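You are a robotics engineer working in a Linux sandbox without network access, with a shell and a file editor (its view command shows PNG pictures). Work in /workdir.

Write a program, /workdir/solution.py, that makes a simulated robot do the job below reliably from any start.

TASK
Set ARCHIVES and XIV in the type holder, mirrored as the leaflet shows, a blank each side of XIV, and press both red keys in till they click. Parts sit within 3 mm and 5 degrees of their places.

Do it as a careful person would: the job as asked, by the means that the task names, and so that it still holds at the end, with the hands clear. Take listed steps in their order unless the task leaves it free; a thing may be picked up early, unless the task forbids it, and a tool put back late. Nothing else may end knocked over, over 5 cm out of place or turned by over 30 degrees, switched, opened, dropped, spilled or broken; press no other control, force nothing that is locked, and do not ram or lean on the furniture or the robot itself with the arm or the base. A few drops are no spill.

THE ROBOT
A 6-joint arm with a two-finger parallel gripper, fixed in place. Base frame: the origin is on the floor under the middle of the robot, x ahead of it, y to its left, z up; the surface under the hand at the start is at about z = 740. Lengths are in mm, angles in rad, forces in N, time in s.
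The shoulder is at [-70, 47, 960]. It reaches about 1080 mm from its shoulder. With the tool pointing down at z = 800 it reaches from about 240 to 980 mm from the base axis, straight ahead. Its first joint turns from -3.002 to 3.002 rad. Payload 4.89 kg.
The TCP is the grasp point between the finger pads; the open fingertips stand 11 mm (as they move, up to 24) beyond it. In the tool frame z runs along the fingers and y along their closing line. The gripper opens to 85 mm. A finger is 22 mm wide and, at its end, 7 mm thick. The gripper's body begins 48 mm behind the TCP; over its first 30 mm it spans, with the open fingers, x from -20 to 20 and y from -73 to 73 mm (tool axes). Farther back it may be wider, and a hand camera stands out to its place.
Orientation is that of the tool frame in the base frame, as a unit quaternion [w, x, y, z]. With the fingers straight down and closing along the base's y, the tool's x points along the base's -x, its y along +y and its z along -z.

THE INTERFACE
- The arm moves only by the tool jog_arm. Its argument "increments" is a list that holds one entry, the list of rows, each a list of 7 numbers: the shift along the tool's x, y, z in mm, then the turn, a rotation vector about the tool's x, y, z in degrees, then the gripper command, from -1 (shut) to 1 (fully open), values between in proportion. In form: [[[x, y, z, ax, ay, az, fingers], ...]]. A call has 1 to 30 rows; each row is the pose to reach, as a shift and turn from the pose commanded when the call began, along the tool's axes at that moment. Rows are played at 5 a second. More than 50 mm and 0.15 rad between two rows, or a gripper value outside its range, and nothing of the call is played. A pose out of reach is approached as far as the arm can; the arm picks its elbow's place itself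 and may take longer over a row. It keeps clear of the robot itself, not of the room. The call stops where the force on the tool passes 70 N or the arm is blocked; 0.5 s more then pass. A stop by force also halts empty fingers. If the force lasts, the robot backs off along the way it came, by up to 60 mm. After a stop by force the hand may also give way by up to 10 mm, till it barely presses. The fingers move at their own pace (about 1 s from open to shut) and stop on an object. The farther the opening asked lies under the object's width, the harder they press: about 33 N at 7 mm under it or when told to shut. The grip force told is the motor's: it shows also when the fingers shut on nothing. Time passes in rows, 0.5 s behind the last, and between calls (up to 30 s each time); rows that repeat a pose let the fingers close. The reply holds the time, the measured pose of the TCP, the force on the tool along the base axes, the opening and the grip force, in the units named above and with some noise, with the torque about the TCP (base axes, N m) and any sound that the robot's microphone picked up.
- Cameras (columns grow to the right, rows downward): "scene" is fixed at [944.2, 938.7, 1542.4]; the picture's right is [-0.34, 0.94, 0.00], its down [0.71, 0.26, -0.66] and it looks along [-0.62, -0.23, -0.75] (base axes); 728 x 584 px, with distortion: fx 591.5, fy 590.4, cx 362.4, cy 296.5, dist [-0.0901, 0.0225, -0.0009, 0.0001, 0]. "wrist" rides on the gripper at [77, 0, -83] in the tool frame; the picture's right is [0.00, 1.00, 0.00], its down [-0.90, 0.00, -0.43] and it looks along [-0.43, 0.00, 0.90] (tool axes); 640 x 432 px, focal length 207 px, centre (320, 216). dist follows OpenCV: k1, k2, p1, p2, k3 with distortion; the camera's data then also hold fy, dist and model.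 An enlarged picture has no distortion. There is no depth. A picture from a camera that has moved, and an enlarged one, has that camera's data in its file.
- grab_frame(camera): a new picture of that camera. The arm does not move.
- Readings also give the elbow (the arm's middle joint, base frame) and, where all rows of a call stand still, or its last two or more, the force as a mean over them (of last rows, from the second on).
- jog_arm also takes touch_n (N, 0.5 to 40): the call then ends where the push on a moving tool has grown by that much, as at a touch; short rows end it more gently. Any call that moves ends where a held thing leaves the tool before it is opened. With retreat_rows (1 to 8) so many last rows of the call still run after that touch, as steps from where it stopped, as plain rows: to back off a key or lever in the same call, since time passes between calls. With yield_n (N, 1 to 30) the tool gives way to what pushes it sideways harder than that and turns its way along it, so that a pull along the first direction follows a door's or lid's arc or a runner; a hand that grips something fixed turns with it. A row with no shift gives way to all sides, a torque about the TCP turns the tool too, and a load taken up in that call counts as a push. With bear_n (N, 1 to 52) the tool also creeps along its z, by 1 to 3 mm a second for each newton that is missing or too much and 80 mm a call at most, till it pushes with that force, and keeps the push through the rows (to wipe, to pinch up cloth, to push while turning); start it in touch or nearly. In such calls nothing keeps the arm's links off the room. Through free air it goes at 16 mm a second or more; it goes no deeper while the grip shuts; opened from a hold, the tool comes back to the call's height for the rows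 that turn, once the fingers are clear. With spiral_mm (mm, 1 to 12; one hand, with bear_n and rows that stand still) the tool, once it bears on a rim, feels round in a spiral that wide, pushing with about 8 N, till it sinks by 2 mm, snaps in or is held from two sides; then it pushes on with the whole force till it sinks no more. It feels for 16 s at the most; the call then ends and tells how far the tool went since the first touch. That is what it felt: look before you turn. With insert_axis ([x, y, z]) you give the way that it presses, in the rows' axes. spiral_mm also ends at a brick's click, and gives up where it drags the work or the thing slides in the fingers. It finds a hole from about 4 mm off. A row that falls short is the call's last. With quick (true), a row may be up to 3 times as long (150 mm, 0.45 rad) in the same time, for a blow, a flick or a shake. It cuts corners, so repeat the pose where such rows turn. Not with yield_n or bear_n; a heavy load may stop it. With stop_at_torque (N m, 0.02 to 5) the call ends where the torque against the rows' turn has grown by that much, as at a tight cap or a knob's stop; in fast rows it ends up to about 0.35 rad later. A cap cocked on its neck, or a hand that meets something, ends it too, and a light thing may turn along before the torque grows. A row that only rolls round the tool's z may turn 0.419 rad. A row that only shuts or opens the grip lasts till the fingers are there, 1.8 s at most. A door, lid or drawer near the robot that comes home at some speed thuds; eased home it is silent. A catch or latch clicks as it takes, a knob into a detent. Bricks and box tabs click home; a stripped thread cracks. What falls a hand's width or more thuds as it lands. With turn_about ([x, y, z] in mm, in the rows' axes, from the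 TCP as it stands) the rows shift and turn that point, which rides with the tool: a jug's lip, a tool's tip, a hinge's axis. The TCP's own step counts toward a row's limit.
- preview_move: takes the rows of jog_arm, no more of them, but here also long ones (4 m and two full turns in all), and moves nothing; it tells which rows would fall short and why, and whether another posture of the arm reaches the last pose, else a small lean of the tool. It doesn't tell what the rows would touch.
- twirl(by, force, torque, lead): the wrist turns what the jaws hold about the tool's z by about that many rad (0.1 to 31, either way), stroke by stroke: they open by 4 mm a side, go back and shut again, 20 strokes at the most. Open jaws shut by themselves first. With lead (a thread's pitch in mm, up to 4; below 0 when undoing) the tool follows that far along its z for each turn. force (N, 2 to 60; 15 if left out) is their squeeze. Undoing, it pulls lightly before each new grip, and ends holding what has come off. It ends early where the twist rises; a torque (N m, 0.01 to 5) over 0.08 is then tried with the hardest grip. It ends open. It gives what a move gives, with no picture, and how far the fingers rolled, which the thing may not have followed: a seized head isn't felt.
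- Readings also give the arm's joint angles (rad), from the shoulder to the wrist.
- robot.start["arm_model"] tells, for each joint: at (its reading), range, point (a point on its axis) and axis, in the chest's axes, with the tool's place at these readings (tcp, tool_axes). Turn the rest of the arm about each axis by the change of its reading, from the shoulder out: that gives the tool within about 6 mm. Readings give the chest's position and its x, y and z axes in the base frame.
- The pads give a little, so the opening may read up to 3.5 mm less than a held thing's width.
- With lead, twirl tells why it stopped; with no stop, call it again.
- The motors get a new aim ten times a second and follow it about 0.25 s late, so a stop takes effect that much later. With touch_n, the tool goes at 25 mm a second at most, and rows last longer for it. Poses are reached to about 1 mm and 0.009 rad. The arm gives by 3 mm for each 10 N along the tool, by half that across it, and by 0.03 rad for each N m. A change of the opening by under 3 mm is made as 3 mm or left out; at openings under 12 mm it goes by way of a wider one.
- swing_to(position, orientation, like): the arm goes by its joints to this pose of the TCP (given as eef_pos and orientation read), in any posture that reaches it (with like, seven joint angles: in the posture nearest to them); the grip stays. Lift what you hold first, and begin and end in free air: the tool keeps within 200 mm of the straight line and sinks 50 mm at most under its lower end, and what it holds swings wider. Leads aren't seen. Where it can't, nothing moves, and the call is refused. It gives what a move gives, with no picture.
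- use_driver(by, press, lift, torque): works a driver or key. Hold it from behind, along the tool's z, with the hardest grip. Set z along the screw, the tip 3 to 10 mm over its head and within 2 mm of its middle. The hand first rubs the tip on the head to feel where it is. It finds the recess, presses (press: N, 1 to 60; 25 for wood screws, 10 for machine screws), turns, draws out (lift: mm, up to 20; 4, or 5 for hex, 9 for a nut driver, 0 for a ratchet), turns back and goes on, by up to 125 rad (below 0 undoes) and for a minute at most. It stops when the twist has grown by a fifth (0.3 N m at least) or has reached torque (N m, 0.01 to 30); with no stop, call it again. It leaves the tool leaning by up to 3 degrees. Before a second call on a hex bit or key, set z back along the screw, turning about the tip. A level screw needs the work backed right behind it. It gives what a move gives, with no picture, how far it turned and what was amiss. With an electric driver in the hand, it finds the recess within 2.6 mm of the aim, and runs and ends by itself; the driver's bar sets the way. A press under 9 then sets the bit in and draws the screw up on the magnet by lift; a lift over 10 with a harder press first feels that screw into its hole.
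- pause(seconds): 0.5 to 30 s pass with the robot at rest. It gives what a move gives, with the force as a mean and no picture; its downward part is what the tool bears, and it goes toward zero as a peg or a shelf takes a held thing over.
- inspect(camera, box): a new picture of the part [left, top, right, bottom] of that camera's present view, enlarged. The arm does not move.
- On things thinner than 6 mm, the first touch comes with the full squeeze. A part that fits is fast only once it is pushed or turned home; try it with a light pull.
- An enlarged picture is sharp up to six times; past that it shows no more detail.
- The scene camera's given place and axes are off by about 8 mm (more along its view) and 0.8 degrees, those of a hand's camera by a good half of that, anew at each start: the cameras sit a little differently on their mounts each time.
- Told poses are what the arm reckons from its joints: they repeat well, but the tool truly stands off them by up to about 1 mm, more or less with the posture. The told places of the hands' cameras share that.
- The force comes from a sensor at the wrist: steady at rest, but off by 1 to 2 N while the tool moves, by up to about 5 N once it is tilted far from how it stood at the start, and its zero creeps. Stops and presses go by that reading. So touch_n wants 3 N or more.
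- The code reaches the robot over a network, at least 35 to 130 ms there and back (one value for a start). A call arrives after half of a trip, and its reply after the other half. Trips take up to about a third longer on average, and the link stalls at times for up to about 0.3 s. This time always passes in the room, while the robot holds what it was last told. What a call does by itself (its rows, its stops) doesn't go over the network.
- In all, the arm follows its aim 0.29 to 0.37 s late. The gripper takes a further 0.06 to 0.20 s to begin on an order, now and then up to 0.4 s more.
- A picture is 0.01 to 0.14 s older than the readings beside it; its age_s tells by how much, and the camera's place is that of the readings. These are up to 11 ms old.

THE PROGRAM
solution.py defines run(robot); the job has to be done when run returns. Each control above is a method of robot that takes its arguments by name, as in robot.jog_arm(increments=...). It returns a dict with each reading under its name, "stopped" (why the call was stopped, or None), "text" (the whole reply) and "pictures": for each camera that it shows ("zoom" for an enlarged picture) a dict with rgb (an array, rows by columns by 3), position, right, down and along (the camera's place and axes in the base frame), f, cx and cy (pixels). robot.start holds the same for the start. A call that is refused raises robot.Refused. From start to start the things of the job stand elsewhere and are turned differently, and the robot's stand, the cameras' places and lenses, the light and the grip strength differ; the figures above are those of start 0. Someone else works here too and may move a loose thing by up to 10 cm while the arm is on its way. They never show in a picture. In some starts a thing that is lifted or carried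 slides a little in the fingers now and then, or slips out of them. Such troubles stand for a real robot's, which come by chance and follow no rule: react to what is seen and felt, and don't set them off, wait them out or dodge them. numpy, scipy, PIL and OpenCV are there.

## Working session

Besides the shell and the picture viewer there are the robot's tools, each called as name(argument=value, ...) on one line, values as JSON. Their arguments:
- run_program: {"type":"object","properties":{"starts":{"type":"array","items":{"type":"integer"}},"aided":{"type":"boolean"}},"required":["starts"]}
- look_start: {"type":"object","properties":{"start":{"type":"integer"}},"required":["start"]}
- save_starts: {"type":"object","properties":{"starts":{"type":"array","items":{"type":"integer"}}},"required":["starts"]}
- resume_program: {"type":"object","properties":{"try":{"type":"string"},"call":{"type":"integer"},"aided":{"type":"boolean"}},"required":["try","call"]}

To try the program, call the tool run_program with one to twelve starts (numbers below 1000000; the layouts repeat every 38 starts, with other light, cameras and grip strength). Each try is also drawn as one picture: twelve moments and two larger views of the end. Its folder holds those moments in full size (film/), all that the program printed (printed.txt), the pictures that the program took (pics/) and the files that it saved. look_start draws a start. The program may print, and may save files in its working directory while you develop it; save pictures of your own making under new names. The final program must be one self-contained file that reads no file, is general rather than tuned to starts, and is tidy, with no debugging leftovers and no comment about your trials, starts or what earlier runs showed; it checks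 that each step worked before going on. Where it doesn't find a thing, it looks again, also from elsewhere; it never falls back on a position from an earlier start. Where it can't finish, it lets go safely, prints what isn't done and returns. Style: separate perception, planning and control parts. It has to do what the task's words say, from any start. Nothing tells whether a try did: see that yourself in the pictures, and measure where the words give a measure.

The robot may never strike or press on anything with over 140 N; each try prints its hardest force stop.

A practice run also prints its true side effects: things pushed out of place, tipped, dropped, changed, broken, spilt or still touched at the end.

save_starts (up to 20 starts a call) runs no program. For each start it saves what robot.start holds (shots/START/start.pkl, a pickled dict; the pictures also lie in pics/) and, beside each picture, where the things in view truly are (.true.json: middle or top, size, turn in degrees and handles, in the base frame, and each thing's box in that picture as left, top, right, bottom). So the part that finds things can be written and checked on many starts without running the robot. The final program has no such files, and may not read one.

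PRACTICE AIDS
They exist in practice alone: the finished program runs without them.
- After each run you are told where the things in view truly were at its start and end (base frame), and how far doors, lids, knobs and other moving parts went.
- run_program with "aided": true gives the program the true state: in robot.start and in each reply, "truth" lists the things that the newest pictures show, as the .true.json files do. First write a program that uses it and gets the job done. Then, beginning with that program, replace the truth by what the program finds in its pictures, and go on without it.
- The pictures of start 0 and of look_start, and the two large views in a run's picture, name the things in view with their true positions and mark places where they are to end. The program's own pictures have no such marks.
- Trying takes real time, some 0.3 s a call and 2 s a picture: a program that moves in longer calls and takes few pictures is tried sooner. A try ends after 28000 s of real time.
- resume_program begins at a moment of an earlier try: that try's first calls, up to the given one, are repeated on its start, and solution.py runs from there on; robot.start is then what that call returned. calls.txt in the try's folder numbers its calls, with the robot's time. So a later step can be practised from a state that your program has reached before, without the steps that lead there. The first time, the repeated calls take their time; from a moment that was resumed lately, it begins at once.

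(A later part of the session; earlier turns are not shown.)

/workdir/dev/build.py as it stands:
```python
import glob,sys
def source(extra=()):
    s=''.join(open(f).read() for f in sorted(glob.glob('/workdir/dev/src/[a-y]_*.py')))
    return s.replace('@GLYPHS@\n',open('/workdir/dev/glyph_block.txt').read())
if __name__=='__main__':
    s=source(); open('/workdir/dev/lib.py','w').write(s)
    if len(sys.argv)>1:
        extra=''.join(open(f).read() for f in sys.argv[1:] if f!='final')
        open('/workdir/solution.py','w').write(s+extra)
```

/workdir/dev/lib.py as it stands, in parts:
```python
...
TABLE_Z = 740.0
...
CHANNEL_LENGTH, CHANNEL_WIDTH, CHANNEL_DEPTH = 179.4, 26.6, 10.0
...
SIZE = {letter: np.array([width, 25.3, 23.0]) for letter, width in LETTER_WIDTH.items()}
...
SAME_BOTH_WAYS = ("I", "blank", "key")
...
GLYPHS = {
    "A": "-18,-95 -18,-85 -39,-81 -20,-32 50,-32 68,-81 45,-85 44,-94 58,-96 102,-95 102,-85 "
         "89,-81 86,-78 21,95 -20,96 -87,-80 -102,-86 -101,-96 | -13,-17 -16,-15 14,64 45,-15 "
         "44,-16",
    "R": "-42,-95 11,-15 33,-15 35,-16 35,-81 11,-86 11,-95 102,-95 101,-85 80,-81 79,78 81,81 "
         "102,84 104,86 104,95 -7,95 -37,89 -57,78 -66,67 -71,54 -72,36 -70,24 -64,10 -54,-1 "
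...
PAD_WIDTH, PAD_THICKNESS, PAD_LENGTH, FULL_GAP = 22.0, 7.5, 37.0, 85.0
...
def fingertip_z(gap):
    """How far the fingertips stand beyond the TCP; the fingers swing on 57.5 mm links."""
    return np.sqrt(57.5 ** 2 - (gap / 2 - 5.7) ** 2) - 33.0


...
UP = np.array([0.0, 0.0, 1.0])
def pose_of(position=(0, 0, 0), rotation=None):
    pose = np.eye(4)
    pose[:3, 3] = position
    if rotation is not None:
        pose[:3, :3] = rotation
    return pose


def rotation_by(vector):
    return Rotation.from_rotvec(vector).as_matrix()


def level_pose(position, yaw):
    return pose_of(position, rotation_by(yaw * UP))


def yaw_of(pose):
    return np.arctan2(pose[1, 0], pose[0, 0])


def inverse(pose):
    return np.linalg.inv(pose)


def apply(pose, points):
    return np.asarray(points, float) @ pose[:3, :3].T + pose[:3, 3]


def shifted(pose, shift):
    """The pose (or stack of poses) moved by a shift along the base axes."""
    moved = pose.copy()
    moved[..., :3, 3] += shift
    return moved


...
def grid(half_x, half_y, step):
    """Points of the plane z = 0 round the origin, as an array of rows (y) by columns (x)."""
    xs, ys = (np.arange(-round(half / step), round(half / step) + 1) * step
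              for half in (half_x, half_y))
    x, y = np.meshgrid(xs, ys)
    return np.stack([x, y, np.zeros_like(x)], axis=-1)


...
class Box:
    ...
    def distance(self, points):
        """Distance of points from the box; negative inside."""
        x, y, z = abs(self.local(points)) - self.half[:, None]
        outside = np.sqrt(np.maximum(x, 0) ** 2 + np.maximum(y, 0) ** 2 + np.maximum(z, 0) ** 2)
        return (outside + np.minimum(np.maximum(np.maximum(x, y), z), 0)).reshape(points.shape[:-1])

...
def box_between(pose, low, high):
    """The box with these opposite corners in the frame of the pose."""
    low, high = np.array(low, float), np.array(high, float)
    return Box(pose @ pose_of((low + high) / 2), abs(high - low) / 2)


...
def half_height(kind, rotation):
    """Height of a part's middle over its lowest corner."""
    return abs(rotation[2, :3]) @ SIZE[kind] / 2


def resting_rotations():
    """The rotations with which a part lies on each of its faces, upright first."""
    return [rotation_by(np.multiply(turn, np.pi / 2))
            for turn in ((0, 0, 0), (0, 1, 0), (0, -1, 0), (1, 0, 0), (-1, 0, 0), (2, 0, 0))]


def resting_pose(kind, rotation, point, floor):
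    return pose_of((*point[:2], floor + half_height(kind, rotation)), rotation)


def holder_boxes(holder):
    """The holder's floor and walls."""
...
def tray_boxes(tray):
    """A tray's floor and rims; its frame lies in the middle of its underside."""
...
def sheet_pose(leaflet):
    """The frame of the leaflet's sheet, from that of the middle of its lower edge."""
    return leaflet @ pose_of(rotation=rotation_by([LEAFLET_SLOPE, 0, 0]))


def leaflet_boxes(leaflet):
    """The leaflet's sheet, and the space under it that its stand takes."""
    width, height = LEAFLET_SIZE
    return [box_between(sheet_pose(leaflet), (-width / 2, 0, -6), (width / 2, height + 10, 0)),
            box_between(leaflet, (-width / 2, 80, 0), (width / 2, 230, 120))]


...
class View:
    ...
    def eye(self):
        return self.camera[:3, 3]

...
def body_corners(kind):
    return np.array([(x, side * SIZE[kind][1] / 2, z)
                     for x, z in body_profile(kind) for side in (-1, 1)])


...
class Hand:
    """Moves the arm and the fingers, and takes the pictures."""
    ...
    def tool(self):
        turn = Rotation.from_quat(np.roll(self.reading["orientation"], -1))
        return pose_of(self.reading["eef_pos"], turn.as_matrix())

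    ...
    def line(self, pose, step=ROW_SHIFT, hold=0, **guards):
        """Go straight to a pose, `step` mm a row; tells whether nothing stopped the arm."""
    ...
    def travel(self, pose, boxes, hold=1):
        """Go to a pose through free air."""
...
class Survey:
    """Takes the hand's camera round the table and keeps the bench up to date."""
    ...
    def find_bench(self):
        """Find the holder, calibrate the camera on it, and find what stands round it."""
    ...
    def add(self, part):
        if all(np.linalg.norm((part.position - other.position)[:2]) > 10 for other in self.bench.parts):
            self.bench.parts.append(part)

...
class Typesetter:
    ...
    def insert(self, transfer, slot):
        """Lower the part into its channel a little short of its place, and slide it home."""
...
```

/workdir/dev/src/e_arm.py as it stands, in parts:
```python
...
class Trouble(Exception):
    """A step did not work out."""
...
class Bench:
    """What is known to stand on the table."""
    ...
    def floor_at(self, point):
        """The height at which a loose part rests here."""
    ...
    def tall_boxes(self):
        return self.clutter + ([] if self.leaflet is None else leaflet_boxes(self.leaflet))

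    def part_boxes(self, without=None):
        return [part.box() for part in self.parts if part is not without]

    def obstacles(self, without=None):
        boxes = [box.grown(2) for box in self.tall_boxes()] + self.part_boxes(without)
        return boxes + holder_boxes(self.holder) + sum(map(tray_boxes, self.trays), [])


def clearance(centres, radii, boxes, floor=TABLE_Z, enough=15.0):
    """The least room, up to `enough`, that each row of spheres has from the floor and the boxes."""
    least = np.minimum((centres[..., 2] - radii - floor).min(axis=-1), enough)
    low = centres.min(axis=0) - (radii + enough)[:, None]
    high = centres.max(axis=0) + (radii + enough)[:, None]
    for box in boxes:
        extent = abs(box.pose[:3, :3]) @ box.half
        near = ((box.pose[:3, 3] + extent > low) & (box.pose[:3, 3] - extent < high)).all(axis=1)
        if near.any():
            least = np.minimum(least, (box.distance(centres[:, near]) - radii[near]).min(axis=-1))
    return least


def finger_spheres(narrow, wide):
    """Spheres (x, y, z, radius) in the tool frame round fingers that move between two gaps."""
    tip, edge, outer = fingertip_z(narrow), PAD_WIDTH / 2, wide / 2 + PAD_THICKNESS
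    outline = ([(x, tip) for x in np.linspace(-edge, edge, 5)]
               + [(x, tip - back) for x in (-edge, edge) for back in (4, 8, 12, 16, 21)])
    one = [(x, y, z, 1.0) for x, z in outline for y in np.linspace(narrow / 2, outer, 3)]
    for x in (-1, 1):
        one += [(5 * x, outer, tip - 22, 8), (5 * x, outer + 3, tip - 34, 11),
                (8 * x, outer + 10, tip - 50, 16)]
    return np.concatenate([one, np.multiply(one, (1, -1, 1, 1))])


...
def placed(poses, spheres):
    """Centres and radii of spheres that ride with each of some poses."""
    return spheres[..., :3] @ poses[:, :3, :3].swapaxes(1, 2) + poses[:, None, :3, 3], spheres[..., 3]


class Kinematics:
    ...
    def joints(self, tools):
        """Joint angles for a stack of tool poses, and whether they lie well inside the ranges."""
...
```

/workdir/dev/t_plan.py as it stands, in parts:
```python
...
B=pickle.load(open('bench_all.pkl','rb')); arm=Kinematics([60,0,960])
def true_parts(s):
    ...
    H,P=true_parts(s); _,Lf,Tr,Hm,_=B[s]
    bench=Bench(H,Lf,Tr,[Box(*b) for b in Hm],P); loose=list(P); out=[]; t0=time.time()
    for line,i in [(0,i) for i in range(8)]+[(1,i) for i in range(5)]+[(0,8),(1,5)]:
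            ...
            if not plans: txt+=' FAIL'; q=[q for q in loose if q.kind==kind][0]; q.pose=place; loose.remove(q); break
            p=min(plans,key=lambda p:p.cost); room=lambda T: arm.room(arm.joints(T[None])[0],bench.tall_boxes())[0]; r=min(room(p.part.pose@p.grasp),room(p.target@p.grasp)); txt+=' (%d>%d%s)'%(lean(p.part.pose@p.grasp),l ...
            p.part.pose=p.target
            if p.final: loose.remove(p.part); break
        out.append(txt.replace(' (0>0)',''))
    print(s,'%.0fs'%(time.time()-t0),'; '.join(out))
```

View /workdir/dev/m.png

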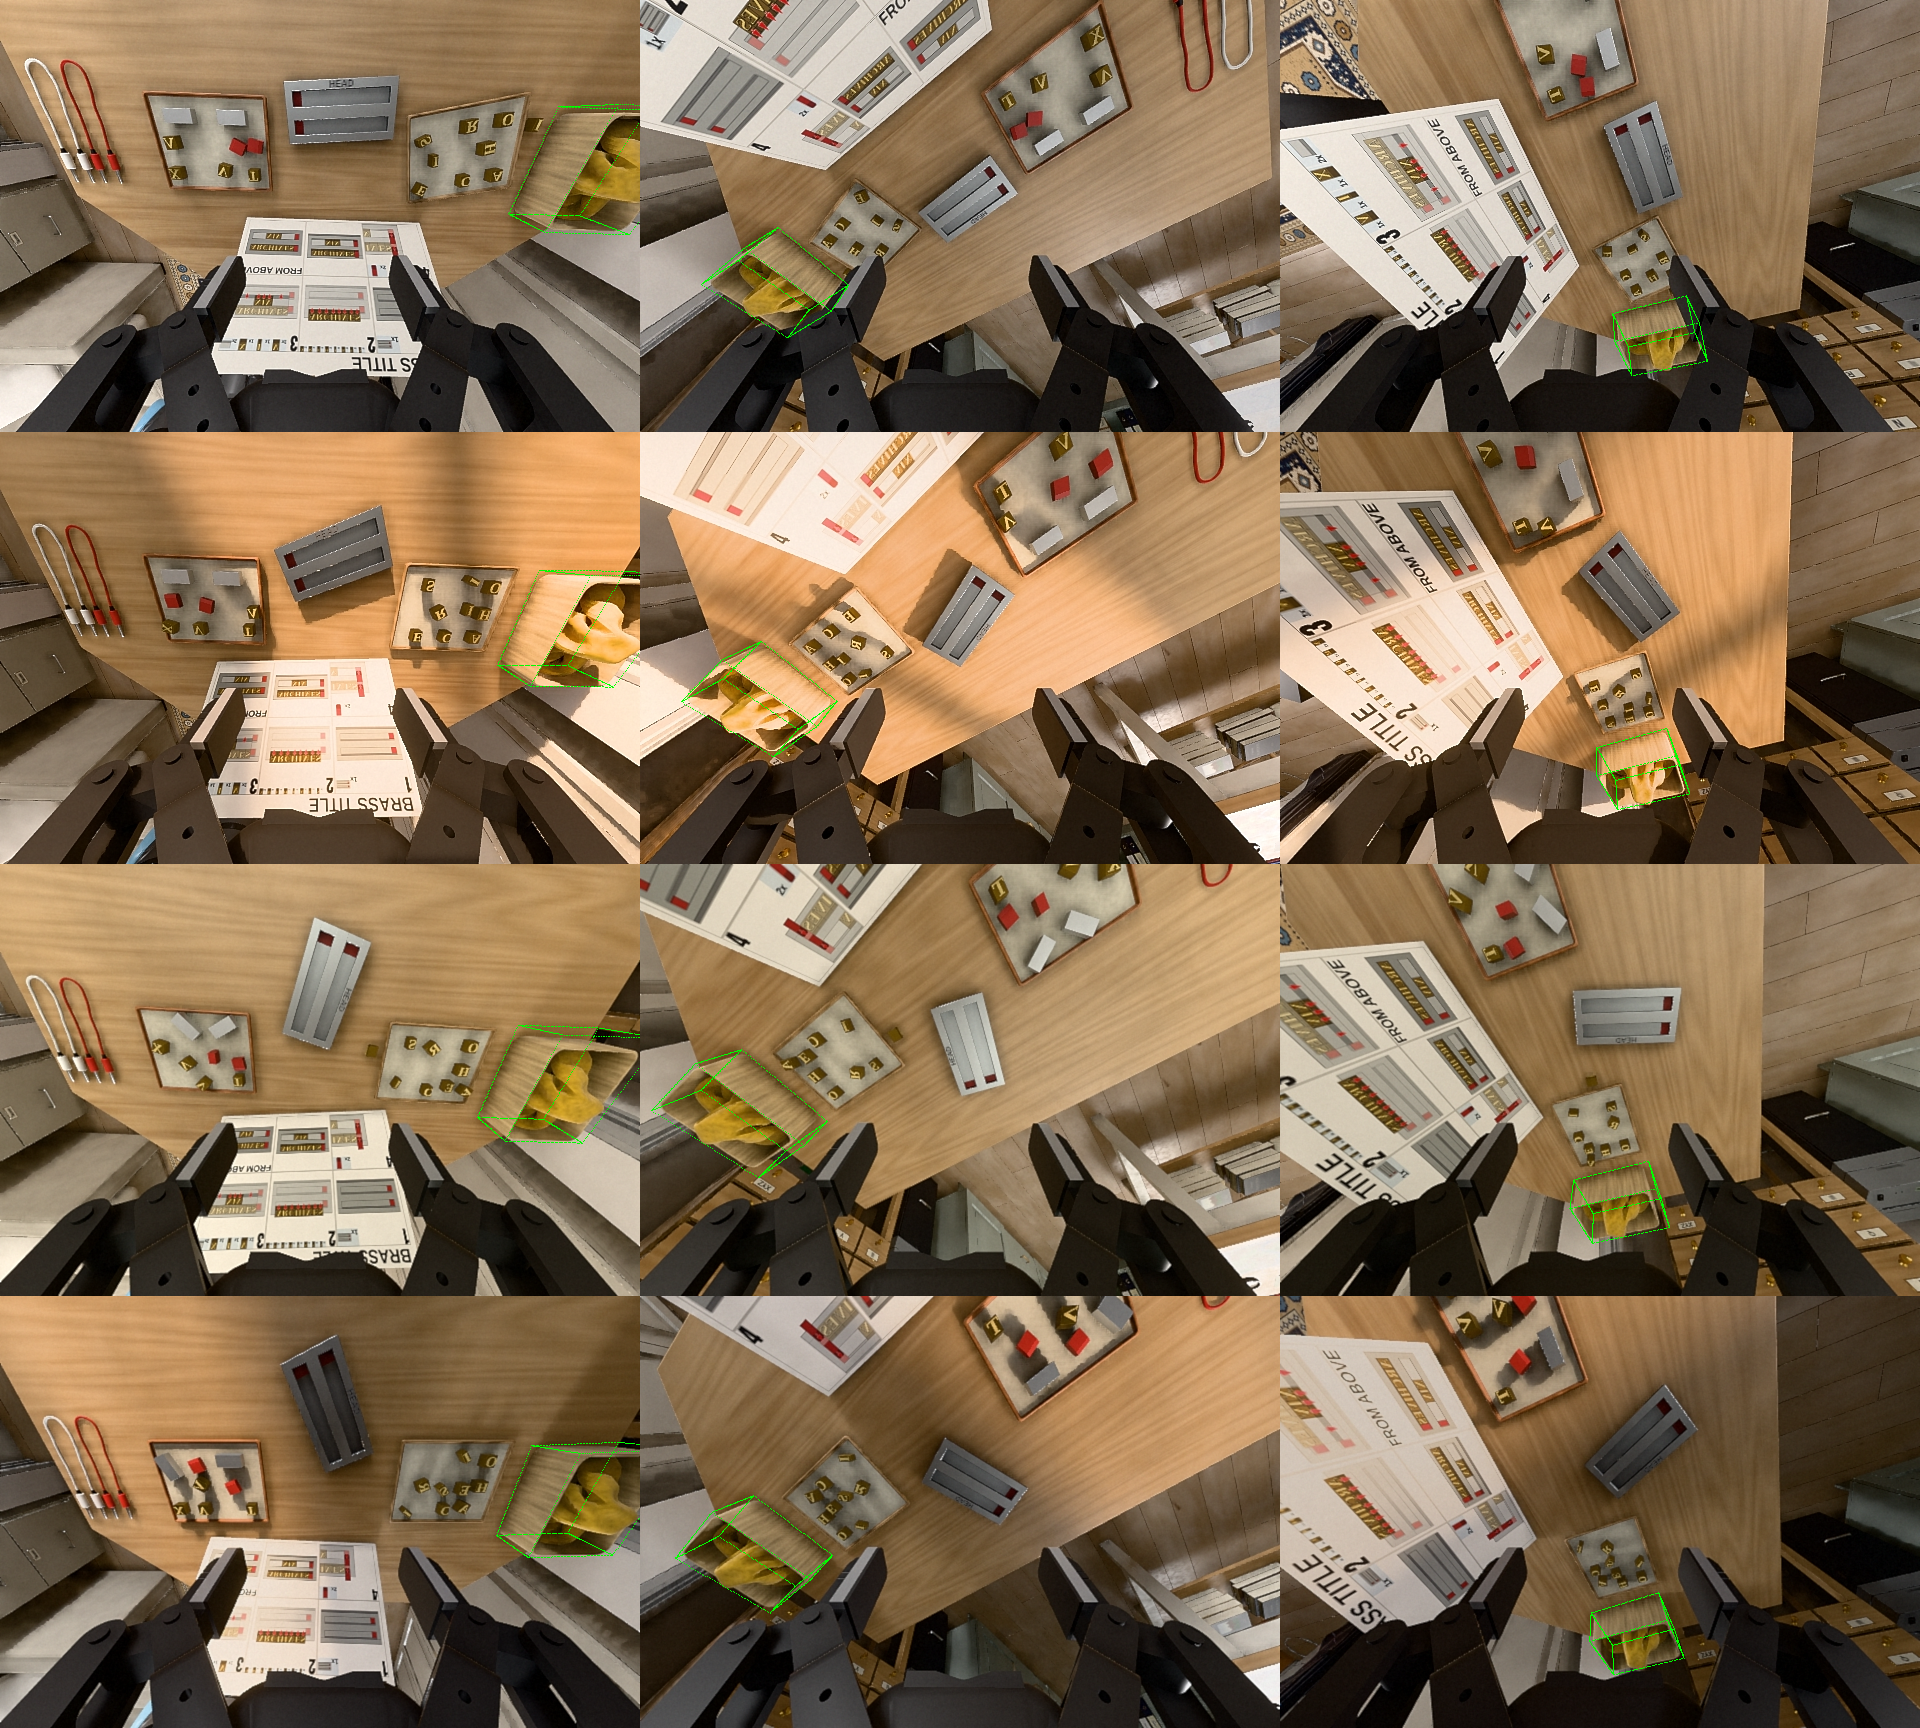

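```bash
cd /workdir/dev && cat > src/f_grasp.py <<'EOF'


# =================================================================================================
# Planning: grasps and regrasps
# =================================================================================================

APPROACH_PLAY = 7.0
HOVER = 42.0
SLIDE_IN = 3.0
REGRASP_COST, SKEW_COST, TILT_COST = 5.0, 3.0, 2.5
MOST_LEAN_CAMERA_UP, MOST_LEAN_CAMERA_DOWN, MOST_LEAN_TO_SET = np.radians([56, 36, 46])
MOST_TILT_IN_CHANNEL = np.radians(2.5)
POINTING_DOWN = rotation_by([np.pi, 0, 0])


@dataclass
class Grasps:
    """Tool poses in a part's frame, with the width gripped and a cost for a poor hold."""
    tools: np.ndarray
    widths: np.ndarray
    costs: np.ndarray

    def some(self, index):
        return Grasps(self.tools[index], self.widths[index], self.costs[index])


def body_cells(kind, step):
    """Points that fill a part's body."""
    axes = [np.arange(step / 2 - half, half, step) for half in SIZE[kind] / 2]
    cells = np.stack(np.meshgrid(*axes), axis=-1).reshape(-1, 3)
    return cells[spatial.Delaunay(body_corners(kind)).find_simplex(cells) >= 0]


@lru_cache(None)
def square_grasps(kind):
    """Grasps across each axis of a part, from all round, at the depths that its supports allow."""
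    half, cells = SIZE[kind] / 2, body_cells(kind, 1.0)
    leans = [0, 10, 20, 28, 35, 45, 55, 62, 70, 80]
    rows = []
    for axis, angle in itertools.product(range(3), np.add.outer([0, 90, 180, 270], leans).ravel()):
        if axis == 2 and kind in GLYPHS:
            continue
        y, width = np.eye(3)[axis], SIZE[kind][axis]
        z = rotation_by(np.radians(angle) * y) @ np.roll(y, 1)
        x = np.cross(y, z)
        face = cells[cells[:, axis] > half[axis] - 1.5]
        across, along = face @ x, face @ z
        stops = [(i, spare) for i in range(3) if abs(z[i]) > 0.5 for spare in (2.5, 7.0)]
        stops += [(2, CHANNEL_DEPTH + 2)] if z[2] < -0.5 else []
        sides = np.outer((-1, 1), (1.5, 3, 5, 7, 9, 11, 13, 15)).ravel()
        for (i, spare), side in itertools.product(stops, (0, *sides)):
            lean = x[i] * np.sign(z[i])
            depth = (half[i] - spare - side * lean - PAD_WIDTH / 2 * abs(lean)) / abs(z[i])
            under = (abs(across - side) < PAD_WIDTH / 2) & (along < depth)
            under &= along > depth - PAD_LENGTH
            if under.sum() < 45 or along.min() < depth - PAD_LENGTH - 12:
                continue
            cost = 150 / under.sum() + (abs(across[under].mean()) + abs(side)) / 12
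            position = side * x + (depth - fingertip_z(width)) * z
            rows += [(pose_of(position, np.column_stack([way * x, way * y, z])), width, cost)
                     for way in (-1, 1)]
    return Grasps(*map(np.array, zip(*rows)))


def skew_grasps(part):
    """Grasps that meet a part askew; they serve to fetch it from where no square one has room."""
    cells, size = body_cells(part.kind, 2.5), SIZE[part.kind]
    rows = []
    for yaw, lean, skew in itertools.product(np.radians(np.arange(0, 360, 8)),
                                             np.radians(np.arange(-32, 56, 8)),
                                             np.radians([-14, -7, 0, 7, 14])):
        rotation = rotation_by(yaw * UP) @ POINTING_DOWN @ rotation_by([0, -lean, 0])
        rotation = rotation @ rotation_by([skew, 0, 0])
        local = part.pose[:3, :3].T @ rotation
        miss, width = np.arccos(min(abs(local[:, 1]).max(), 1)), np.ceil(abs(local[:, 1]) @ size)
        if miss > np.radians(28):
            continue
        x, y, z = (cells @ local).T
        drop = abs(rotation[2, :2]) @ (PAD_WIDTH / 2, (width + APPROACH_PLAY) / 2 + PAD_THICKNESS)
        for spare, side in itertools.product((2.0, 7.0), (-6, 0, 6)):
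            depth = half_height(part.kind, part.pose) - spare - drop + side * rotation[2, 0]
            depth /= -rotation[2, 2]
            under = (abs(x - side) < PAD_WIDTH / 2) & (z < depth)
            hold = min(under[y < y.min() / 2].mean(), under[y > y.max() / 2].mean())
            if hold > 0.2:
                rows.append((pose_of(local @ (side, 0, depth - fingertip_z(width)), local), width,
                             SKEW_COST + 0.6 / hold + 4 * miss))
    return Grasps(*map(np.array, zip(*rows)))


def backed_off(tools, distance=HOVER):
    return tools @ pose_of((0, 0, -distance))


def posture_costs(arm, tools, boxes):
    """The cost of working at each tool pose and of coming to it; infinite where there is no room."""
    stages = [arm.joints(stage) for stage in (tools, backed_off(tools), shifted(tools, HOVER * UP))]
    index = np.flatnonzero(np.all([usable for _, usable in stages], axis=0))
    costs = np.full(len(tools), np.inf)
    if len(index):
        room = np.min([arm.room(joints[index], boxes) for joints, _ in stages], axis=0)
        stretch = np.maximum(0.6 - stages[0][0][index, 2], 0)
        costs[index] = np.where(room > 0, 8 * (1 - room / AMPLE_ROOM) ** 2 + 3 * stretch, np.inf)
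    return costs


def grasp_costs(arm, grasps, pose, boxes, setting=False):
    """The cost of each grasp with the part at a pose; infinite where the grasp is not possible."""
    tools = pose @ grasps.tools
    lean = np.arctan2(tools[:, 2, 0], -tools[:, 2, 2])
    possible = (abs(tools[:, 2, 1]) < 0.3) & (lean > -MOST_LEAN_CAMERA_DOWN)
    possible &= lean < (MOST_LEAN_TO_SET if setting else MOST_LEAN_CAMERA_UP)
    possible[possible] = arm.joints(tools[possible])[1]
    fingers = np.zeros(len(tools))
    for width in np.unique(grasps.widths[possible]):
        same = possible & (grasps.widths == width)
        spheres = finger_spheres(width, width + APPROACH_PLAY)
        fingers[same] = clearance(*placed(tools[same], spheres), boxes, enough=2.0)
    costs = (np.where(lean > 0, 6, 20) if setting else 2) * lean ** 2 + (2 - fingers) / 2
    costs[fingers <= 0] = np.inf
    costs[fingers > 0] += posture_costs(arm, tools[fingers > 0], boxes)
    return costs


def work_spots(arm, bench, part, count=6):
    """Roomy places among the trays and the holder where a part can be put down and taken anew."""
    corners = np.concatenate([box.corners() for tray in bench.trays for box in tray_boxes(tray)]
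                             + [box.corners() for box in holder_boxes(bench.holder)])
    cells = (grid(500, 500, 15) + (*bench.holder[:2, 3], TABLE_Z + 8)).reshape(-1, 3)
    cells = cells[spatial.Delaunay(corners[:, :2]).find_simplex(cells[:, :2]) >= 0]
    things = bench.tall_boxes() + bench.part_boxes(part) + holder_boxes(bench.holder)
    room = np.min([box.distance(cells) for box in things], axis=0)
    for rim in (box for tray in bench.trays for box in tray_boxes(tray)[1:]):
        room[rim.distance(cells) < SIZE[part.kind].max() / 2 + 16] = 0
    merit = np.minimum(room, 90) - 0.4 * np.maximum(np.hypot(*(cells - arm.base)[:, :2].T) - 780, 0)
    merit[room < SIZE[part.kind].max() / 2 + 20] = -np.inf
    spots = []
    while len(spots) < count and np.isfinite(merit.max()):
        spots.append(cells[merit.argmax()])
        merit[np.linalg.norm(cells - spots[-1], axis=1) < 60] = -np.inf
    return spots


@dataclass
class Transfer:
    """One pick and put: the tool in the part's frame, the width gripped, and where the part goes."""
    part: Part
    grasp: np.ndarray
    width: float
    target: np.ndarray
    cost: float
    final: bool
    square: bool


def final_poses(arm, grasps, kind, place, boxes):
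    """Poses in which a part may enter its place, and the cost of each grasp at each of them."""
    poses, table = [], []
    for turn, tilt in itertools.product((0, np.pi) if kind in SAME_BOTH_WAYS else (0,), (0, -1, 1)):
        rotation = rotation_by([tilt * MOST_TILT_IN_CHANNEL, 0, 0]) @ rotation_by(turn * UP)
        home, entry = (place @ pose_of((-short, 0, 0.5 * abs(tilt)), rotation)
                       for short in (0, 0 if kind == "key" else SLIDE_IN))
        poses.append(home)
        table.append(np.maximum(*(grasp_costs(arm, grasps, pose, boxes, setting=True)
                                  for pose in (home, entry))) + TILT_COST * abs(tilt))
    return poses, table


def plan_transfer(arm, bench, part, place):
    """The first transfer of the cheapest way to bring a part to its place, or None.

    Where no one grasp suits both ends, the way leads over work spots, where the part is regrasped.
    """
    grasps, boxes = square_grasps(part.kind), bench.obstacles(without=part)
    here = grasp_costs(arm, grasps, part.pose, boxes)
    targets, table = final_poses(arm, grasps, part.kind, place, boxes)
    goals = len(targets)
    if np.isinf(table).all():
        return None
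    skew = None
    if here.min() > SKEW_COST + 2:
        skew = skew_grasps(part)
        skew.costs += grasp_costs(arm, skew, part.pose, boxes)
        skew = skew.some(np.argsort(skew.costs)[:40])

    def cheapest(choice, totals, square):
        target, grasp = np.unravel_index(totals.argmin(), totals.shape)
        return Transfer(part, choice.tools[grasp], choice.widths[grasp], targets[target],
                        totals.min(), target < goals, square)

    # Work spots are tried with the part upright or as it lies; only then on its other faces.
    faces = resting_rotations()
    first = {0, int(np.argmax([face[2] @ part.pose[2, :3] for face in faces]))}
    floor_cost = (here + grasps.costs).min() + np.min(table)
    for chosen, good_enough in ((set(), floor_cost + REGRASP_COST + 1), (first, np.inf),
                                (set(range(len(faces))) - first, np.inf)):
        for spot in work_spots(arm, bench, part) if chosen else ():
            for face, yaw in itertools.product(sorted(chosen), np.radians(np.arange(0, 360, 30))):
                rotation = rotation_by(yaw * UP) @ faces[face]
                targets.append(resting_pose(part.kind, rotation, spot, bench.floor_at(spot)))
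                table.append(grasp_costs(arm, grasps, targets[-1], boxes))
        costs = np.array(table)
        to_go = np.r_[np.zeros(goals), np.full(len(targets) - goals, np.inf)]
        for _ in range(3):
            onward = (costs + to_go[:, None]).min(axis=0)
            to_go[goals:] = (costs[goals:] + grasps.costs + onward).min(axis=1) + REGRASP_COST
        plans = [cheapest(grasps, here + grasps.costs + costs + to_go[:, None], True)]
        if skew and chosen:
            there = np.full((len(targets), len(skew.costs)), np.inf)
            there[goals:] = [grasp_costs(arm, skew, target, boxes) for target in targets[goals:]]
            plans.append(cheapest(skew, skew.costs + there + to_go[:, None], False))
        best = min(plans, key=lambda plan: plan.cost)
        if best.cost < good_enough and (chosen or not skew):
            return best
    return None


def plan_press(arm, start, bench, key):
    """The tool pose in which the shut fingers rest with their lowest edge on a key's top."""
    top = apply(key.pose, SIZE["key"][2] / 2 * UP)
    tools, costs = [], []
    for yaw, lean in itertools.product(np.radians(np.arange(0, 360, 15)),
                                       np.radians([0, 8, -8, 16, -16, 24, -24, 32, -32])):
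        rotation = rotation_by(yaw * UP) @ POINTING_DOWN @ rotation_by([0, -lean, 0])
        edge = (-np.sign(rotation[2, 0].round(3)) * PAD_WIDTH / 2, 0, fingertip_z(0))
        tools.append(pose_of(top - rotation @ edge, rotation))
        costs.append(6 * abs(lean))
    tools = np.array(tools)
    costs += posture_costs(arm, tools, bench.obstacles())
    costs += 0.1 * abs(arm.joints(tools)[0] - start).max(axis=1)
    if np.isinf(costs.min()):
        raise Trouble("the key is out of reach")
    return tools[costs.argmin()]
EOF
python3 - <<'EOF'
p='src/e_arm.py'; s=open(p).read()
s=s.replace("def clearance(centres, radii, boxes, floor=TABLE_Z, enough=15.0):","AMPLE_ROOM = 15.0\n\n\ndef clearance(centres, radii, boxes, floor=TABLE_Z, enough=AMPLE_ROOM):")
s=s.replace("def finger_spheres(narrow, wide):","@lru_cache(256)\ndef finger_spheres(narrow, wide):")
open(p,'w').write(s)
s=open('t_plan.py').read()
s=s.replace("txt+=' (%d>%d%s)'%(","txt+=' (%s%d>%d%s)'%('' if p.square else 'SKEW ',").replace("if p.final: loose","if p.final and abs(p.target[2,2])<.9999: txt+='T'\n            if p.final: p.part.pose=place; loose")
s=s.replace("out.append(txt.replace(' (0>0)',''))","out.append(txt if txt.count('(')>1 else txt.replace(' (0>0)',''))")
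s=s.replace("    bench=Bench(H,Lf,Tr,[Box(*b) for b in Hm],P)","""    if s not in (1,4,12,16,18,22,23,24):
        t=max(Tr,key=lambda t:abs(apply(inverse(Lf),t[:3,3])[0]-100)); t=min(Tr,key=lambda t:apply(inverse(Lf),t[:3,3])[0]); F=t if t[:3,0]@Lf[:3,0]<0 else t@level_pose((0,0,0),np.pi)
        Hm=[(b.pose,b.half) for b in (box_between(F,(168,-115,0),(340,115,90)),box_between(F,(200,-100,90),(340,100,130)))]
    bench=Bench(H,Lf,Tr,[Box(*b) for b in Hm],P)""")
open('t_plan.py','w').write(s)
EOF
python3 build.py; python3 - <<'EOF'
import sys; sys.path.insert(0,'/workdir/dev')
from t_plan import *
for s in (1,4,12,16,18,22,23,24):
    H,Lf,Tr,Hm,_=B[s]; t=min(Tr,key=lambda t:apply(inverse(Lf),t[:3,3])[0]); F=t if t[:3,0]@Lf[:3,0]<0 else t@level_pose((0,0,0),np.pi)
    c=apply(inverse(F),Box(*Hm[0]).corners()); print(s,c.min(0).round(),c.max(0).round())
print(len(square_grasps('A').tools),len(square_grasps('key').tools))
EOF
export OMP_NUM_THREADS=1 OPENBLAS_NUM_THREADS=1; (python3 t_plan.py 4 5 6 7 8 10  > /tmp/a.txt 2>&1 &  python3 t_plan.py 22 15 13 17 20 21 > /tmp/b.txt 2>&1; wait); cat /tmp/a.txt /tmp/b.txt
```

```text
1 [ 166. -135.    0.] [344.  86.  90.]
4 [ 133. -196.    0.] [348.  66.  90.]
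12 [ 162. -140.    0.] [340.  88.  90.]
16 [ 157. -140.    0.] [336.  94.  90.]
18 [ 157. -142.    0.] [341.  96.  90.]
22 [ 166. -140.    0.] [347.  98.  90.]
23 [ 159. -138.    0.] [337. 101.  90.]
24 [ 163. -141.    0.] [342. 102.  90.]
6706 9280
4 63s A (20>20 r7) (10>10); R (-20>-20 r8) (0>0); C (0>0 r10); H (45>45) (0>0); I; V; E; S; blank; X; I FAIL; V; blank; key (-35>55) (0>0); key (-35>55) (0>0)
5 33s A; R (-10>-10); C; H (0>0 r7) (0>0); I; V; E (-20>-20 r10); S; blank; X; I; V; blank; key (-35>55) (-10>-10); key (-35>55) (-10>-10)
6 47s A (10>10); R (10>10); C; H FAIL; I; V; E (10>10 r10); S; blank; X; I; V; blank; key (-35>55) (0>0); key (55>-35) (0>0)
7 43s A; R (10>10); C; H (10>10); I; V; E; S; blank; X (0>0) (0>0); I; V; blank; key (-35>55) (0>0); key (0>0) (-35>55) (0>0)
8 30s A (0>0 r4); R (10>10); C (10>10); H (0>0 r4); I; V; E (10>10); S; blank; X; I; V; blank; key; key (0>0) (-35>55) (0>0)
10 49s A (20>20) (0>0); R (10>10); C; H; I (10>10); V; E; S; blank; X; I (-28>-28) (0>0); V; blank; key (-35>55) (0>0); key (0>0) (-35>55) (0>0)
22 61s A (10>10); R (10>10 r6); C (-10>-10 r11) (0>0); H (28>28 r12) (10>10); I (10>10); V (20>20); E (-10>-10) (28>28); S (0>0) (28>28)T; blank; X; I (0>0 r3); V; blank (10>10); key (-35>55) (28>28 r3)T; key (-35>55) (20>20)
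15 69s A (10>10 r8); R; C; H (10>10 r7); I (10>10); V; E (10>10); S; blank; X; I (SKEW 8>8) (0>0); V; blank; key (0>0) (-35>55) (0>0); key (0>0) (-35>55) (0>0)
13 33s A; R; C; H; I; V; E; S; blank; X; I; V; blank; key (-35>55) (0>0); key (-35>55) (0>0)
17 38s A (0>0 r9); R (10>10); C; H; I; V; E; S (-10>-10 r5) (10>10); blank; X; I; V; blank; key (-35>55) (10>10); key (-35>55) (0>0)
20 51s A; R; C; H; I; V; E; S; blank; X; I (20>20 r9); V; blank; key (-35>55) (0>0); key (-10>-10) (-35>55) (0>0)
21 57s A; R; C; H; I; V; E; S; blank; X; I (10>10 r11); V; blank; key (-35>55) (0>0); key (0>0) (-35>55) (0>0)
```

```bash
cd /workdir/dev && cat > t_why3.py <<'EOF'
from t_plan import *
for s,what in ((4,'I'),(6,'H')):
    H,P=true_parts(s); _,Lf,Tr,Hm,_=B[s]; q=max([p for p in P if p.kind==what],key=lambda p:p.position[0])
    print(s,q.position,np.degrees(yaw_of(q.pose)),q.pose[2,:3],apply(inverse(Lf),q.position))
    rows=[]
    for yaw,ln,sk in itertools.product(range(0,360,6),range(-35,66,5),range(-30,31,5)):
        R=rotation_by(np.radians(yaw)*UP)@POINTING_DOWN@rotation_by([0,-np.radians(ln),0])@rotation_by([np.radians(sk),0,0])
        rows.append((pose_of(q.position-R[:,2]*17+2*UP,R),yaw,ln,sk,np.degrees(np.arccos(min(1,abs(q.pose[:3,:3].T@R[:,1]).max())))))
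    T=np.array([r[0] for r in rows]); I=np.array([r[1:] for r in rows]); j,ok=arm.joints(T)
    a=arm.room(j,leaflet_boxes(Lf)); h=arm.room(j,[Box(*b) for b in Hm]) if s==4 else a*0+15
    for sk in (0,5,10,15,20,25,30):
        for lim in (15,28,46):
            m=ok&(abs(I[:,2])==sk)&(I[:,3]<lim)
            if m.any():
                i=np.flatnonzero(m)[np.minimum(a,h)[m].argmax()]; print('  skew',sk,'lim',lim,I[i],j[i],'arm %.0f hamper %.0f'%(a[i],h[i]))
EOF
python3 t_why3.py
```

```text
4 [724.  790.  751.5] -2.0 [0. 0. 1.] [-378.14 -224.46   11.5 ]
  skew 0 lim 15 [258.  55.   0.  10.] [ 0.6   1.45  0.59  2.85  0.97 -0.5 ] arm -20 hamper -22
  skew 0 lim 28 [246.  50.   0.  22.] [ 0.65  1.39  0.67  2.87  1.19 -0.34] arm -8 hamper -8
  skew 0 lim 46 [240.  45.   0.  28.] [ 0.68  1.38  0.65  2.78  1.31 -0.27] arm -6 hamper -1
  skew 5 lim 15 [258.   50.    5.   14.2] [ 0.63  1.41  0.64  2.82  1.11 -0.5 ] arm -8 hamper -15
  skew 5 lim 28 [246.    45.     5.    25.77] [ 0.68  1.38  0.66  2.79  1.33 -0.34] arm -6 hamper -1
  skew 5 lim 46 [234.    45.    -5.    30.64] [ 0.67  1.38  0.65  2.78  1.3  -0.2 ] arm -6 hamper -1
  skew 10 lim 15 [264.    50.    10.    13.31] [ 0.63  1.41  0.64  2.84  1.11 -0.56] arm -9 hamper -15
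  skew 10 lim 28 [252.   45.   10.   24.1] [ 0.68  1.38  0.67  2.82  1.34 -0.41] arm -7 hamper -1
  skew 10 lim 46 [228.    45.   -10.    33.56] [ 0.67  1.38  0.66  2.79  1.28 -0.13] arm -5 hamper 0
  skew 15 lim 15 [270.    50.    15.    13.53] [ 0.63  1.41  0.65  2.87  1.11 -0.62] arm -10 hamper -14
  skew 15 lim 28 [264.    45.    15.    18.05] [ 0.66  1.38  0.66  2.81  1.25 -0.57] arm -5 hamper -7
  skew 15 lim 46 [222.    45.   -15.    36.62] [ 0.66  1.38  0.66  2.82  1.26 -0.05] arm -5 hamper 1
  skew 20 lim 15 [276.    50.    20.    14.76] [ 0.63  1.42  0.66  2.9   1.1  -0.68] arm -12 hamper -13
  skew 20 lim 28 [270.    45.    20.    18.64] [ 0.66  1.39  0.68  2.86  1.25 -0.63] arm -6 hamper -6
  skew 20 lim 46 [216.    40.   -20.    41.26] [0.66 1.38 0.62 2.71 1.24 0.03] arm -5 hamper -0
  skew 25 lim 15 [288.    55.    25.    14.06] [ 0.59  1.48  0.59  2.93  0.93 -0.76] arm -26 hamper -26
  skew 25 lim 28 [276.    40.    25.    20.72] [ 0.67  1.38  0.66  2.81  1.31 -0.73] arm -6 hamper -4
  skew 25 lim 46 [210.    40.   -25.    44.71] [0.65 1.39 0.64 2.76 1.22 0.11] arm -5 hamper 2
  skew 30 lim 15 [294.    60.    30.    14.49] [ 0.57  1.55  0.52  3.02  0.84 -0.72] arm -40 hamper -40
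  skew 30 lim 28 [108.   -35.   -30.    24.23] [0.67 1.38 0.64 2.76 1.27 2.21] arm -5 hamper -6
  skew 30 lim 46 [210.    40.   -30.    42.99] [0.63 1.4  0.62 2.77 1.12 0.09] arm -4 hamper -4
6 [698.  684.  756.5] 165.0 [0. 0. 1.] [-293.4  -159.03   16.5 ]
  skew 0 lim 15 [ 90. -35.   0.  15.] [0.54 1.15 0.94 2.44 1.06 2.2 ] arm 10 hamper 15
  skew 0 lim 28 [102. -35.   0.  27.] [0.52 1.2  0.81 2.22 0.99 1.95] arm 15 hamper 15
  skew 0 lim 46 [102. -35.   0.  27.] [0.52 1.2  0.81 2.22 0.99 1.95] arm 15 hamper 15
  skew 5 lim 15 [ 84.   -35.     5.    12.55] [0.53 1.16 0.92 2.4  1.03 2.27] arm 13 hamper 15
  skew 5 lim 28 [ 90.   -35.     5.    18.32] [0.52 1.18 0.86 2.29 1.   2.14] arm 15 hamper 15
  skew 5 lim 46 [ 90.   -35.     5.    18.32] [0.52 1.18 0.86 2.29 1.   2.14] arm 15 hamper 15
  skew 10 lim 15 [258.    35.   -10.    11.97] [ 0.52  1.17  0.9   2.37  1.01 -0.8 ] arm 13 hamper 15
  skew 10 lim 28 [ 84.   -35.    10.    16.84] [0.52 1.19 0.84 2.26 0.98 2.21] arm 15 hamper 15
  skew 10 lim 46 [ 84.   -35.    10.    16.84] [0.52 1.19 0.84 2.26 0.98 2.21] arm 15 hamper 15
  skew 15 lim 15 [252.    30.   -15.    13.74] [ 0.53  1.19  0.82  2.23  1.03 -0.73] arm 12 hamper 15
  skew 15 lim 28 [ 78.  -35.   15.   16.9] [0.51 1.2  0.82 2.23 0.94 2.28] arm 15 hamper 15
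  skew 15 lim 46 [ 78.  -35.   15.   16.9] [0.51 1.2  0.82 2.23 0.94 2.28] arm 15 hamper 15
  skew 20 lim 15 [246.    45.   -20.    14.99] [ 0.48  1.19  1.01  2.63  0.82 -0.64] arm -17 hamper 15
  skew 20 lim 28 [ 60.   -30.    20.    17.84] [0.53 1.17 0.89 2.34 1.01 2.61] arm 15 hamper 15
  skew 20 lim 46 [ 60.   -30.    20.    17.84] [0.53 1.17 0.89 2.34 1.01 2.61] arm 15 hamper 15
  skew 25 lim 15 [240.    60.   -25.    14.03] [ 0.45  1.29  1.05  3.07  0.66 -0.48] arm -33 hamper 15
  skew 25 lim 28 [ 54.   -25.    25.    24.48] [0.52 1.19 0.81 2.22 1.   2.69] arm 15 hamper 15
  skew 25 lim 46 [ 54.   -25.    25.    24.48] [0.52 1.19 0.81 2.22 1.   2.69] arm 15 hamper 15
  skew 30 lim 15 [228.    60.   -30.    14.48] [ 0.46  1.29  1.09  3.25  0.74 -0.27] arm -35 hamper 15
  skew 30 lim 28 [ 54.   -30.    30.    26.09] [0.49 1.2  0.85 2.28 0.88 2.63] arm 15 hamper 15
  skew 30 lim 46 [ 0.   15.   30.   29.54] [ 0.52  1.27  0.6   1.94  0.99 -2.53] arm 15 hamper 15
```

```bash
cd /workdir/dev && cat > x_probe.py <<'EOF'

def run(robot):
    np.set_printoptions(suppress=True, precision=2, linewidth=200)
    hand = Hand(robot); sv = Survey(hand); sv.find_bench(); b = sv.bench; arm = hand.arm
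    print('leaflet', b.leaflet[:3, 3], np.degrees(yaw_of(b.leaflet)), list(hand.reading.keys()))
    sheet = leaflet_boxes(b.leaflet)[0]
    def gap(q):
        c, r = arm.spheres(q[None]); d = sheet.distance(c[0]) - r; k = d.argmin()
        return d[k], k, apply(inverse(sheet_pose(b.leaflet)), c[0, k])
    # postures with the hand high, so that only the arm can touch
    rng = np.random.default_rng(0); wanted = {}
    for _ in range(6000):
        q = np.array([rng.uniform(0.3, 1.7), 1.0, rng.uniform(0.45, 1.3), rng.uniform(2.3, 3.3), 1.57, 0.5])
        while gap(q)[0] > 0 and q[1] < 1.7: q[1] += 0.02; q[3] += 0.02
        d, k, p = gap(q); T = arm.tools(q[None])[0]
        if q[1] >= 1.7 or T[2, 3] < 830 or d < -10 or arm.room(q[None], b.clutter)[0] < 12: continue
        name = ('upper' if k < 9 else 'elbow-left' if k <= 11 else 'elbow' if k < 16 else 'fore' if k < 35 else 'wrist1' if k < 44 else 'wrist2') + (' corner' if abs(p[0]) > 225 else '')
        wanted.setdefault(name, q)
    for name, q in wanted.items():
        down = np.array([0, 1, 0, 1, 0, 0]); q = q.copy()
        while gap(q)[0] < 8: q -= 0.002 * down
        try: hand.travel(arm.tools(q[None])[0], b.obstacles())
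        except Trouble as e: print(name, e); continue
        for i in range(22):
            d0 = gap(q)[0]
            while gap(q)[0] > d0 - 1.0 and q[1] < 1.8: q += 0.0003 * down
            hand.line(arm.tools(q[None])[0], hold=1)
            text = hand.reading['text']; d, k, p = gap(np.array(hand.joints))
            if 'leant' in text or hand.reading['stopped']:
                print(name, 'CONTACT at model %.1f (aim %.1f, by tool %.1f)' % (d, gap(q)[0], gap(arm.joints(hand.tool[None])[0][0])[0]), k, p, [l for l in text.splitlines() if 'leant' in l or 'block' in l]); break
        else: print(name, 'no contact down to %.1f' % d, k, p)
        while gap(q)[0] < 15: q -= 0.002 * down
        hand.line(arm.tools(q[None])[0], step=10, hold=1)
EOF
cd /workdir && python3 dev/build.py dev/x_probe.py
```

```text
(no output)
```

run_program(starts=[4,39], aided=true)

```text
start 4: the program ran to its end; ended at 179 s after 95 calls; force stops 0; side effects: none; picture: runs/013_start4/film.png
truly, at the start (base frame, mm): type holder middle [343.0, 801.0, 749.0], turned 4.0 degrees; letter a type middle [680.0, 689.0, 757.0], turned -168.0 degrees; letter r type middle [594.0, 784.0, 757.0], turned -168.0 degrees; letter c type middle [617.0, 676.0, 757.0], turned -168.0 degrees; letter h type middle [643.0, 744.0, 757.0], turned -75.0 degrees; letter i type middle [724.0, 790.0, 752.0], turned -2.0 degrees; letter v type middle [10.0, 736.0, 757.0], turned 4.0 degrees; letter e type middle [528.0, 653.0, 757.0], turned 162.0 degrees; letter s type middle [511.0, 754.0, 757.0], turned 119.0 degrees; blank spacer middle [135.0, 785.0, 755.0], turned 180.0 degrees; letter x type middle [4.0, 675.0, 757.0], turned 180.0 degrees; letter i type middle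 [542.0, 716.0, 757.0], turned -168.0 degrees; letter v type middle [105.0, 683.0, 757.0], turned 165.0 degrees; blank spacer middle [35.0, 785.0, 755.0], turned 180.0 degrees; red locking key middle [137.0, 731.0, 753.0], turned 161.0 degrees; red locking key middle [173.0, 734.0, 753.0], turned -21.0 degrees
truly, at the end (base frame, mm): type holder middle [343.0, 802.0, 749.0], turned 5.0 degrees; letter a type middle [687.0, 695.0, 757.0], turned -167.0 degrees; letter r type middle [598.0, 787.0, 757.0], turned -166.0 degrees; letter c type middle [624.0, 680.0, 757.0], turned -167.0 degrees; letter h type middle [649.0, 749.0, 757.0], turned -73.0 degrees; letter i type middle [725.0, 790.0, 752.0], turned 1.0 degrees; letter v type middle [10.0, 736.0, 757.0], turned 4.0 degrees; letter e type middle [536.0, 655.0, 757.0], turned 163.0 degrees; letter s type middle [517.0, 755.0, 757.0], turned 121.0 degrees; blank spacer middle [135.0, 785.0, 755.0], turned 180.0 degrees; letter x type middle [4.0, 675.0, 757.0], turned 180.0 degrees; letter i type middle [548.0, 718.0, 757.0], turned -166.0 degrees; letter v type middle [105.0, 683.0, 757.0], turned 165.0 degrees; blank spacer middle [35.0, 785.0, 755.0], turned 180.0 degrees; red locking key middle [137.0, 731.0, 753.0], turned 161.0 degrees; red locking key middle [173.0, 734.0, 753.0], turned -21.0 degrees
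leaflet [345.89 566.84 740.  ] 179.0428766833966 ['stopped', 'text', 'time_s', 'eef_pos', 'orientation', 'force', 'mean force', 'wrist_torque', 'finger_gap', 'grasp_force', 'joint angles', 'elbow', "joints allow a turn about the tool's z of", 'chest position', 'chest axes', 'truth', 'pictures']
fore CONTACT at model 7.4 (aim 7.9, by tool 7.4) 30 [-201.89  336.02   38.38] ['the forearm leant on something, up to 4 N']
fore corner CONTACT at model 6.6 (aim 7.4, by tool 7.0) 18 [236.71 321.89  35.  ] ['the forearm leant on something, up to 53 N']
elbow-left CONTACT at model 5.6 (aim 7.0, by tool 6.7) 11 [207.09 363.51  30.6 ] ['the upper arm leant on something, up to 48 N']
elbow CONTACT at model -4.8 (aim -4.5, by tool -4.9) 15 [205.13 359.75  11.93] ['the forearm leant on something, up to 10 N']
wrist2 corner the arm did not get through
elbow corner the arm did not get through
wrist1 corner no contact down to -14.3 41 [-228.33  240.68   19.42]
wrist2 no contact down to -14.7 44 [-221.86  154.17   23.46]

start 39: the program ran to its end; ended at 171 s after 86 calls; force stops 0; side effects: none; picture: runs/013_start39/film.png
truly, at the start (base frame, mm): type holder middle [343.0, 775.0, 749.0], turned -67.0 degrees; letter a type middle [647.0, 580.0, 757.0], turned -19.0 degrees; letter r type middle [546.0, 631.0, 757.0], turned -65.0 degrees; letter c type middle [605.0, 575.0, 757.0], turned 180.0 degrees; letter h type middle [670.0, 630.0, 757.0], turned 180.0 degrees; letter i type middle [618.0, 694.0, 757.0], turned 39.0 degrees; letter v type middle [64.0, 633.0, 757.0], turned 56.0 degrees; letter e type middle [634.0, 624.0, 757.0], turned -1.0 degrees; letter s type middle [591.0, 622.0, 757.0], turned -138.0 degrees; blank spacer middle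 [135.0, 685.0, 755.0], turned 180.0 degrees; letter x type middle [4.0, 575.0, 757.0], turned 180.0 degrees; letter i type middle [521.0, 568.0, 757.0], turned -125.0 degrees; letter v type middle [58.0, 575.0, 757.0], turned 180.0 degrees; blank spacer middle [4.0, 671.0, 755.0], turned 114.0 degrees; red locking key middle [130.0, 626.0, 753.0], turned 119.0 degrees; red locking key middle [62.0, 674.0, 753.0], turned 117.0 degrees
truly, at the end (base frame, mm): type holder middle [343.0, 775.0, 749.0], turned -67.0 degrees; letter a type middle [647.0, 580.0, 757.0], turned -19.0 degrees; letter r type middle [546.0, 631.0, 757.0], turned -65.0 degrees; letter c type middle [605.0, 575.0, 757.0], turned 180.0 degrees; letter h type middle [670.0, 630.0, 757.0], turned 180.0 degrees; letter i type middle [618.0, 694.0, 757.0], turned 39.0 degrees; letter v type middle [64.0, 633.0, 757.0], turned 56.0 degrees; letter e type middle [634.0, 624.0, 757.0], turned -1.0 degrees; letter s type middle [591.0, 622.0, 757.0], turned -138.0 degrees; blank spacer middle [135.0, 685.0, 755.0], turned 180.0 degrees; letter x type middle [4.0, 575.0, 757.0], turned 180.0 degrees; letter i type middle [521.0, 568.0, 757.0], turned -125.0 degrees; letter v type middle [58.0, 575.0, 757.0], turned 180.0 degrees; blank spacer middle [4.0, 671.0, 755.0], turned 114.0 degrees; red locking key middle [130.0, 626.0, 753.0], turned 119.0 degrees; red locking key middle [62.0, 674.0, 753.0], turned 117.0 degrees
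leaflet [257.87 482.37 740.  ] 176.54505084080063 ['stopped', 'text', 'time_s', 'eef_pos', 'orientation', 'force', 'mean force', 'wrist_torque', 'finger_gap', 'grasp_force', 'joint angles', 'elbow', "joints allow a turn about the tool's z of", 'chest position', 'chest axes', 'truth', 'pictures']
elbow CONTACT at model 3.9 (aim 5.0, by tool 4.2) 15 [192.35 251.11  59.95] ['the forearm leant on something, up to 5 N']
upper CONTACT at model -4.4 (aim -4.4, by tool -4.2) 4 [198.87 355.63   1.41] ['the upper arm leant on something, up to 8 N']
fore CONTACT at model 5.5 (aim 6.2, by tool 5.9) 5 [ 61.94 364.53  10.3 ] ['the forearm leant on something, up to 5 N']
upper corner CONTACT at model -8.2 (aim -7.4, by tool -7.9) 5 [241.86 334.28  11.81] ['the upper arm leant on something, up to 6 N']
elbow-left the arm did not get through
fore corner CONTACT at model 0.3 (aim -1.3, by tool 0.0) 24 [-233.2   341.3     5.34] ['the forearm leant on something, up to 5 N']
elbow corner CONTACT at model -4.4 (aim -4.1, by tool -4.2) 15 [226.24 236.32  48.98] ['the forearm leant on something, up to 12 N']
```

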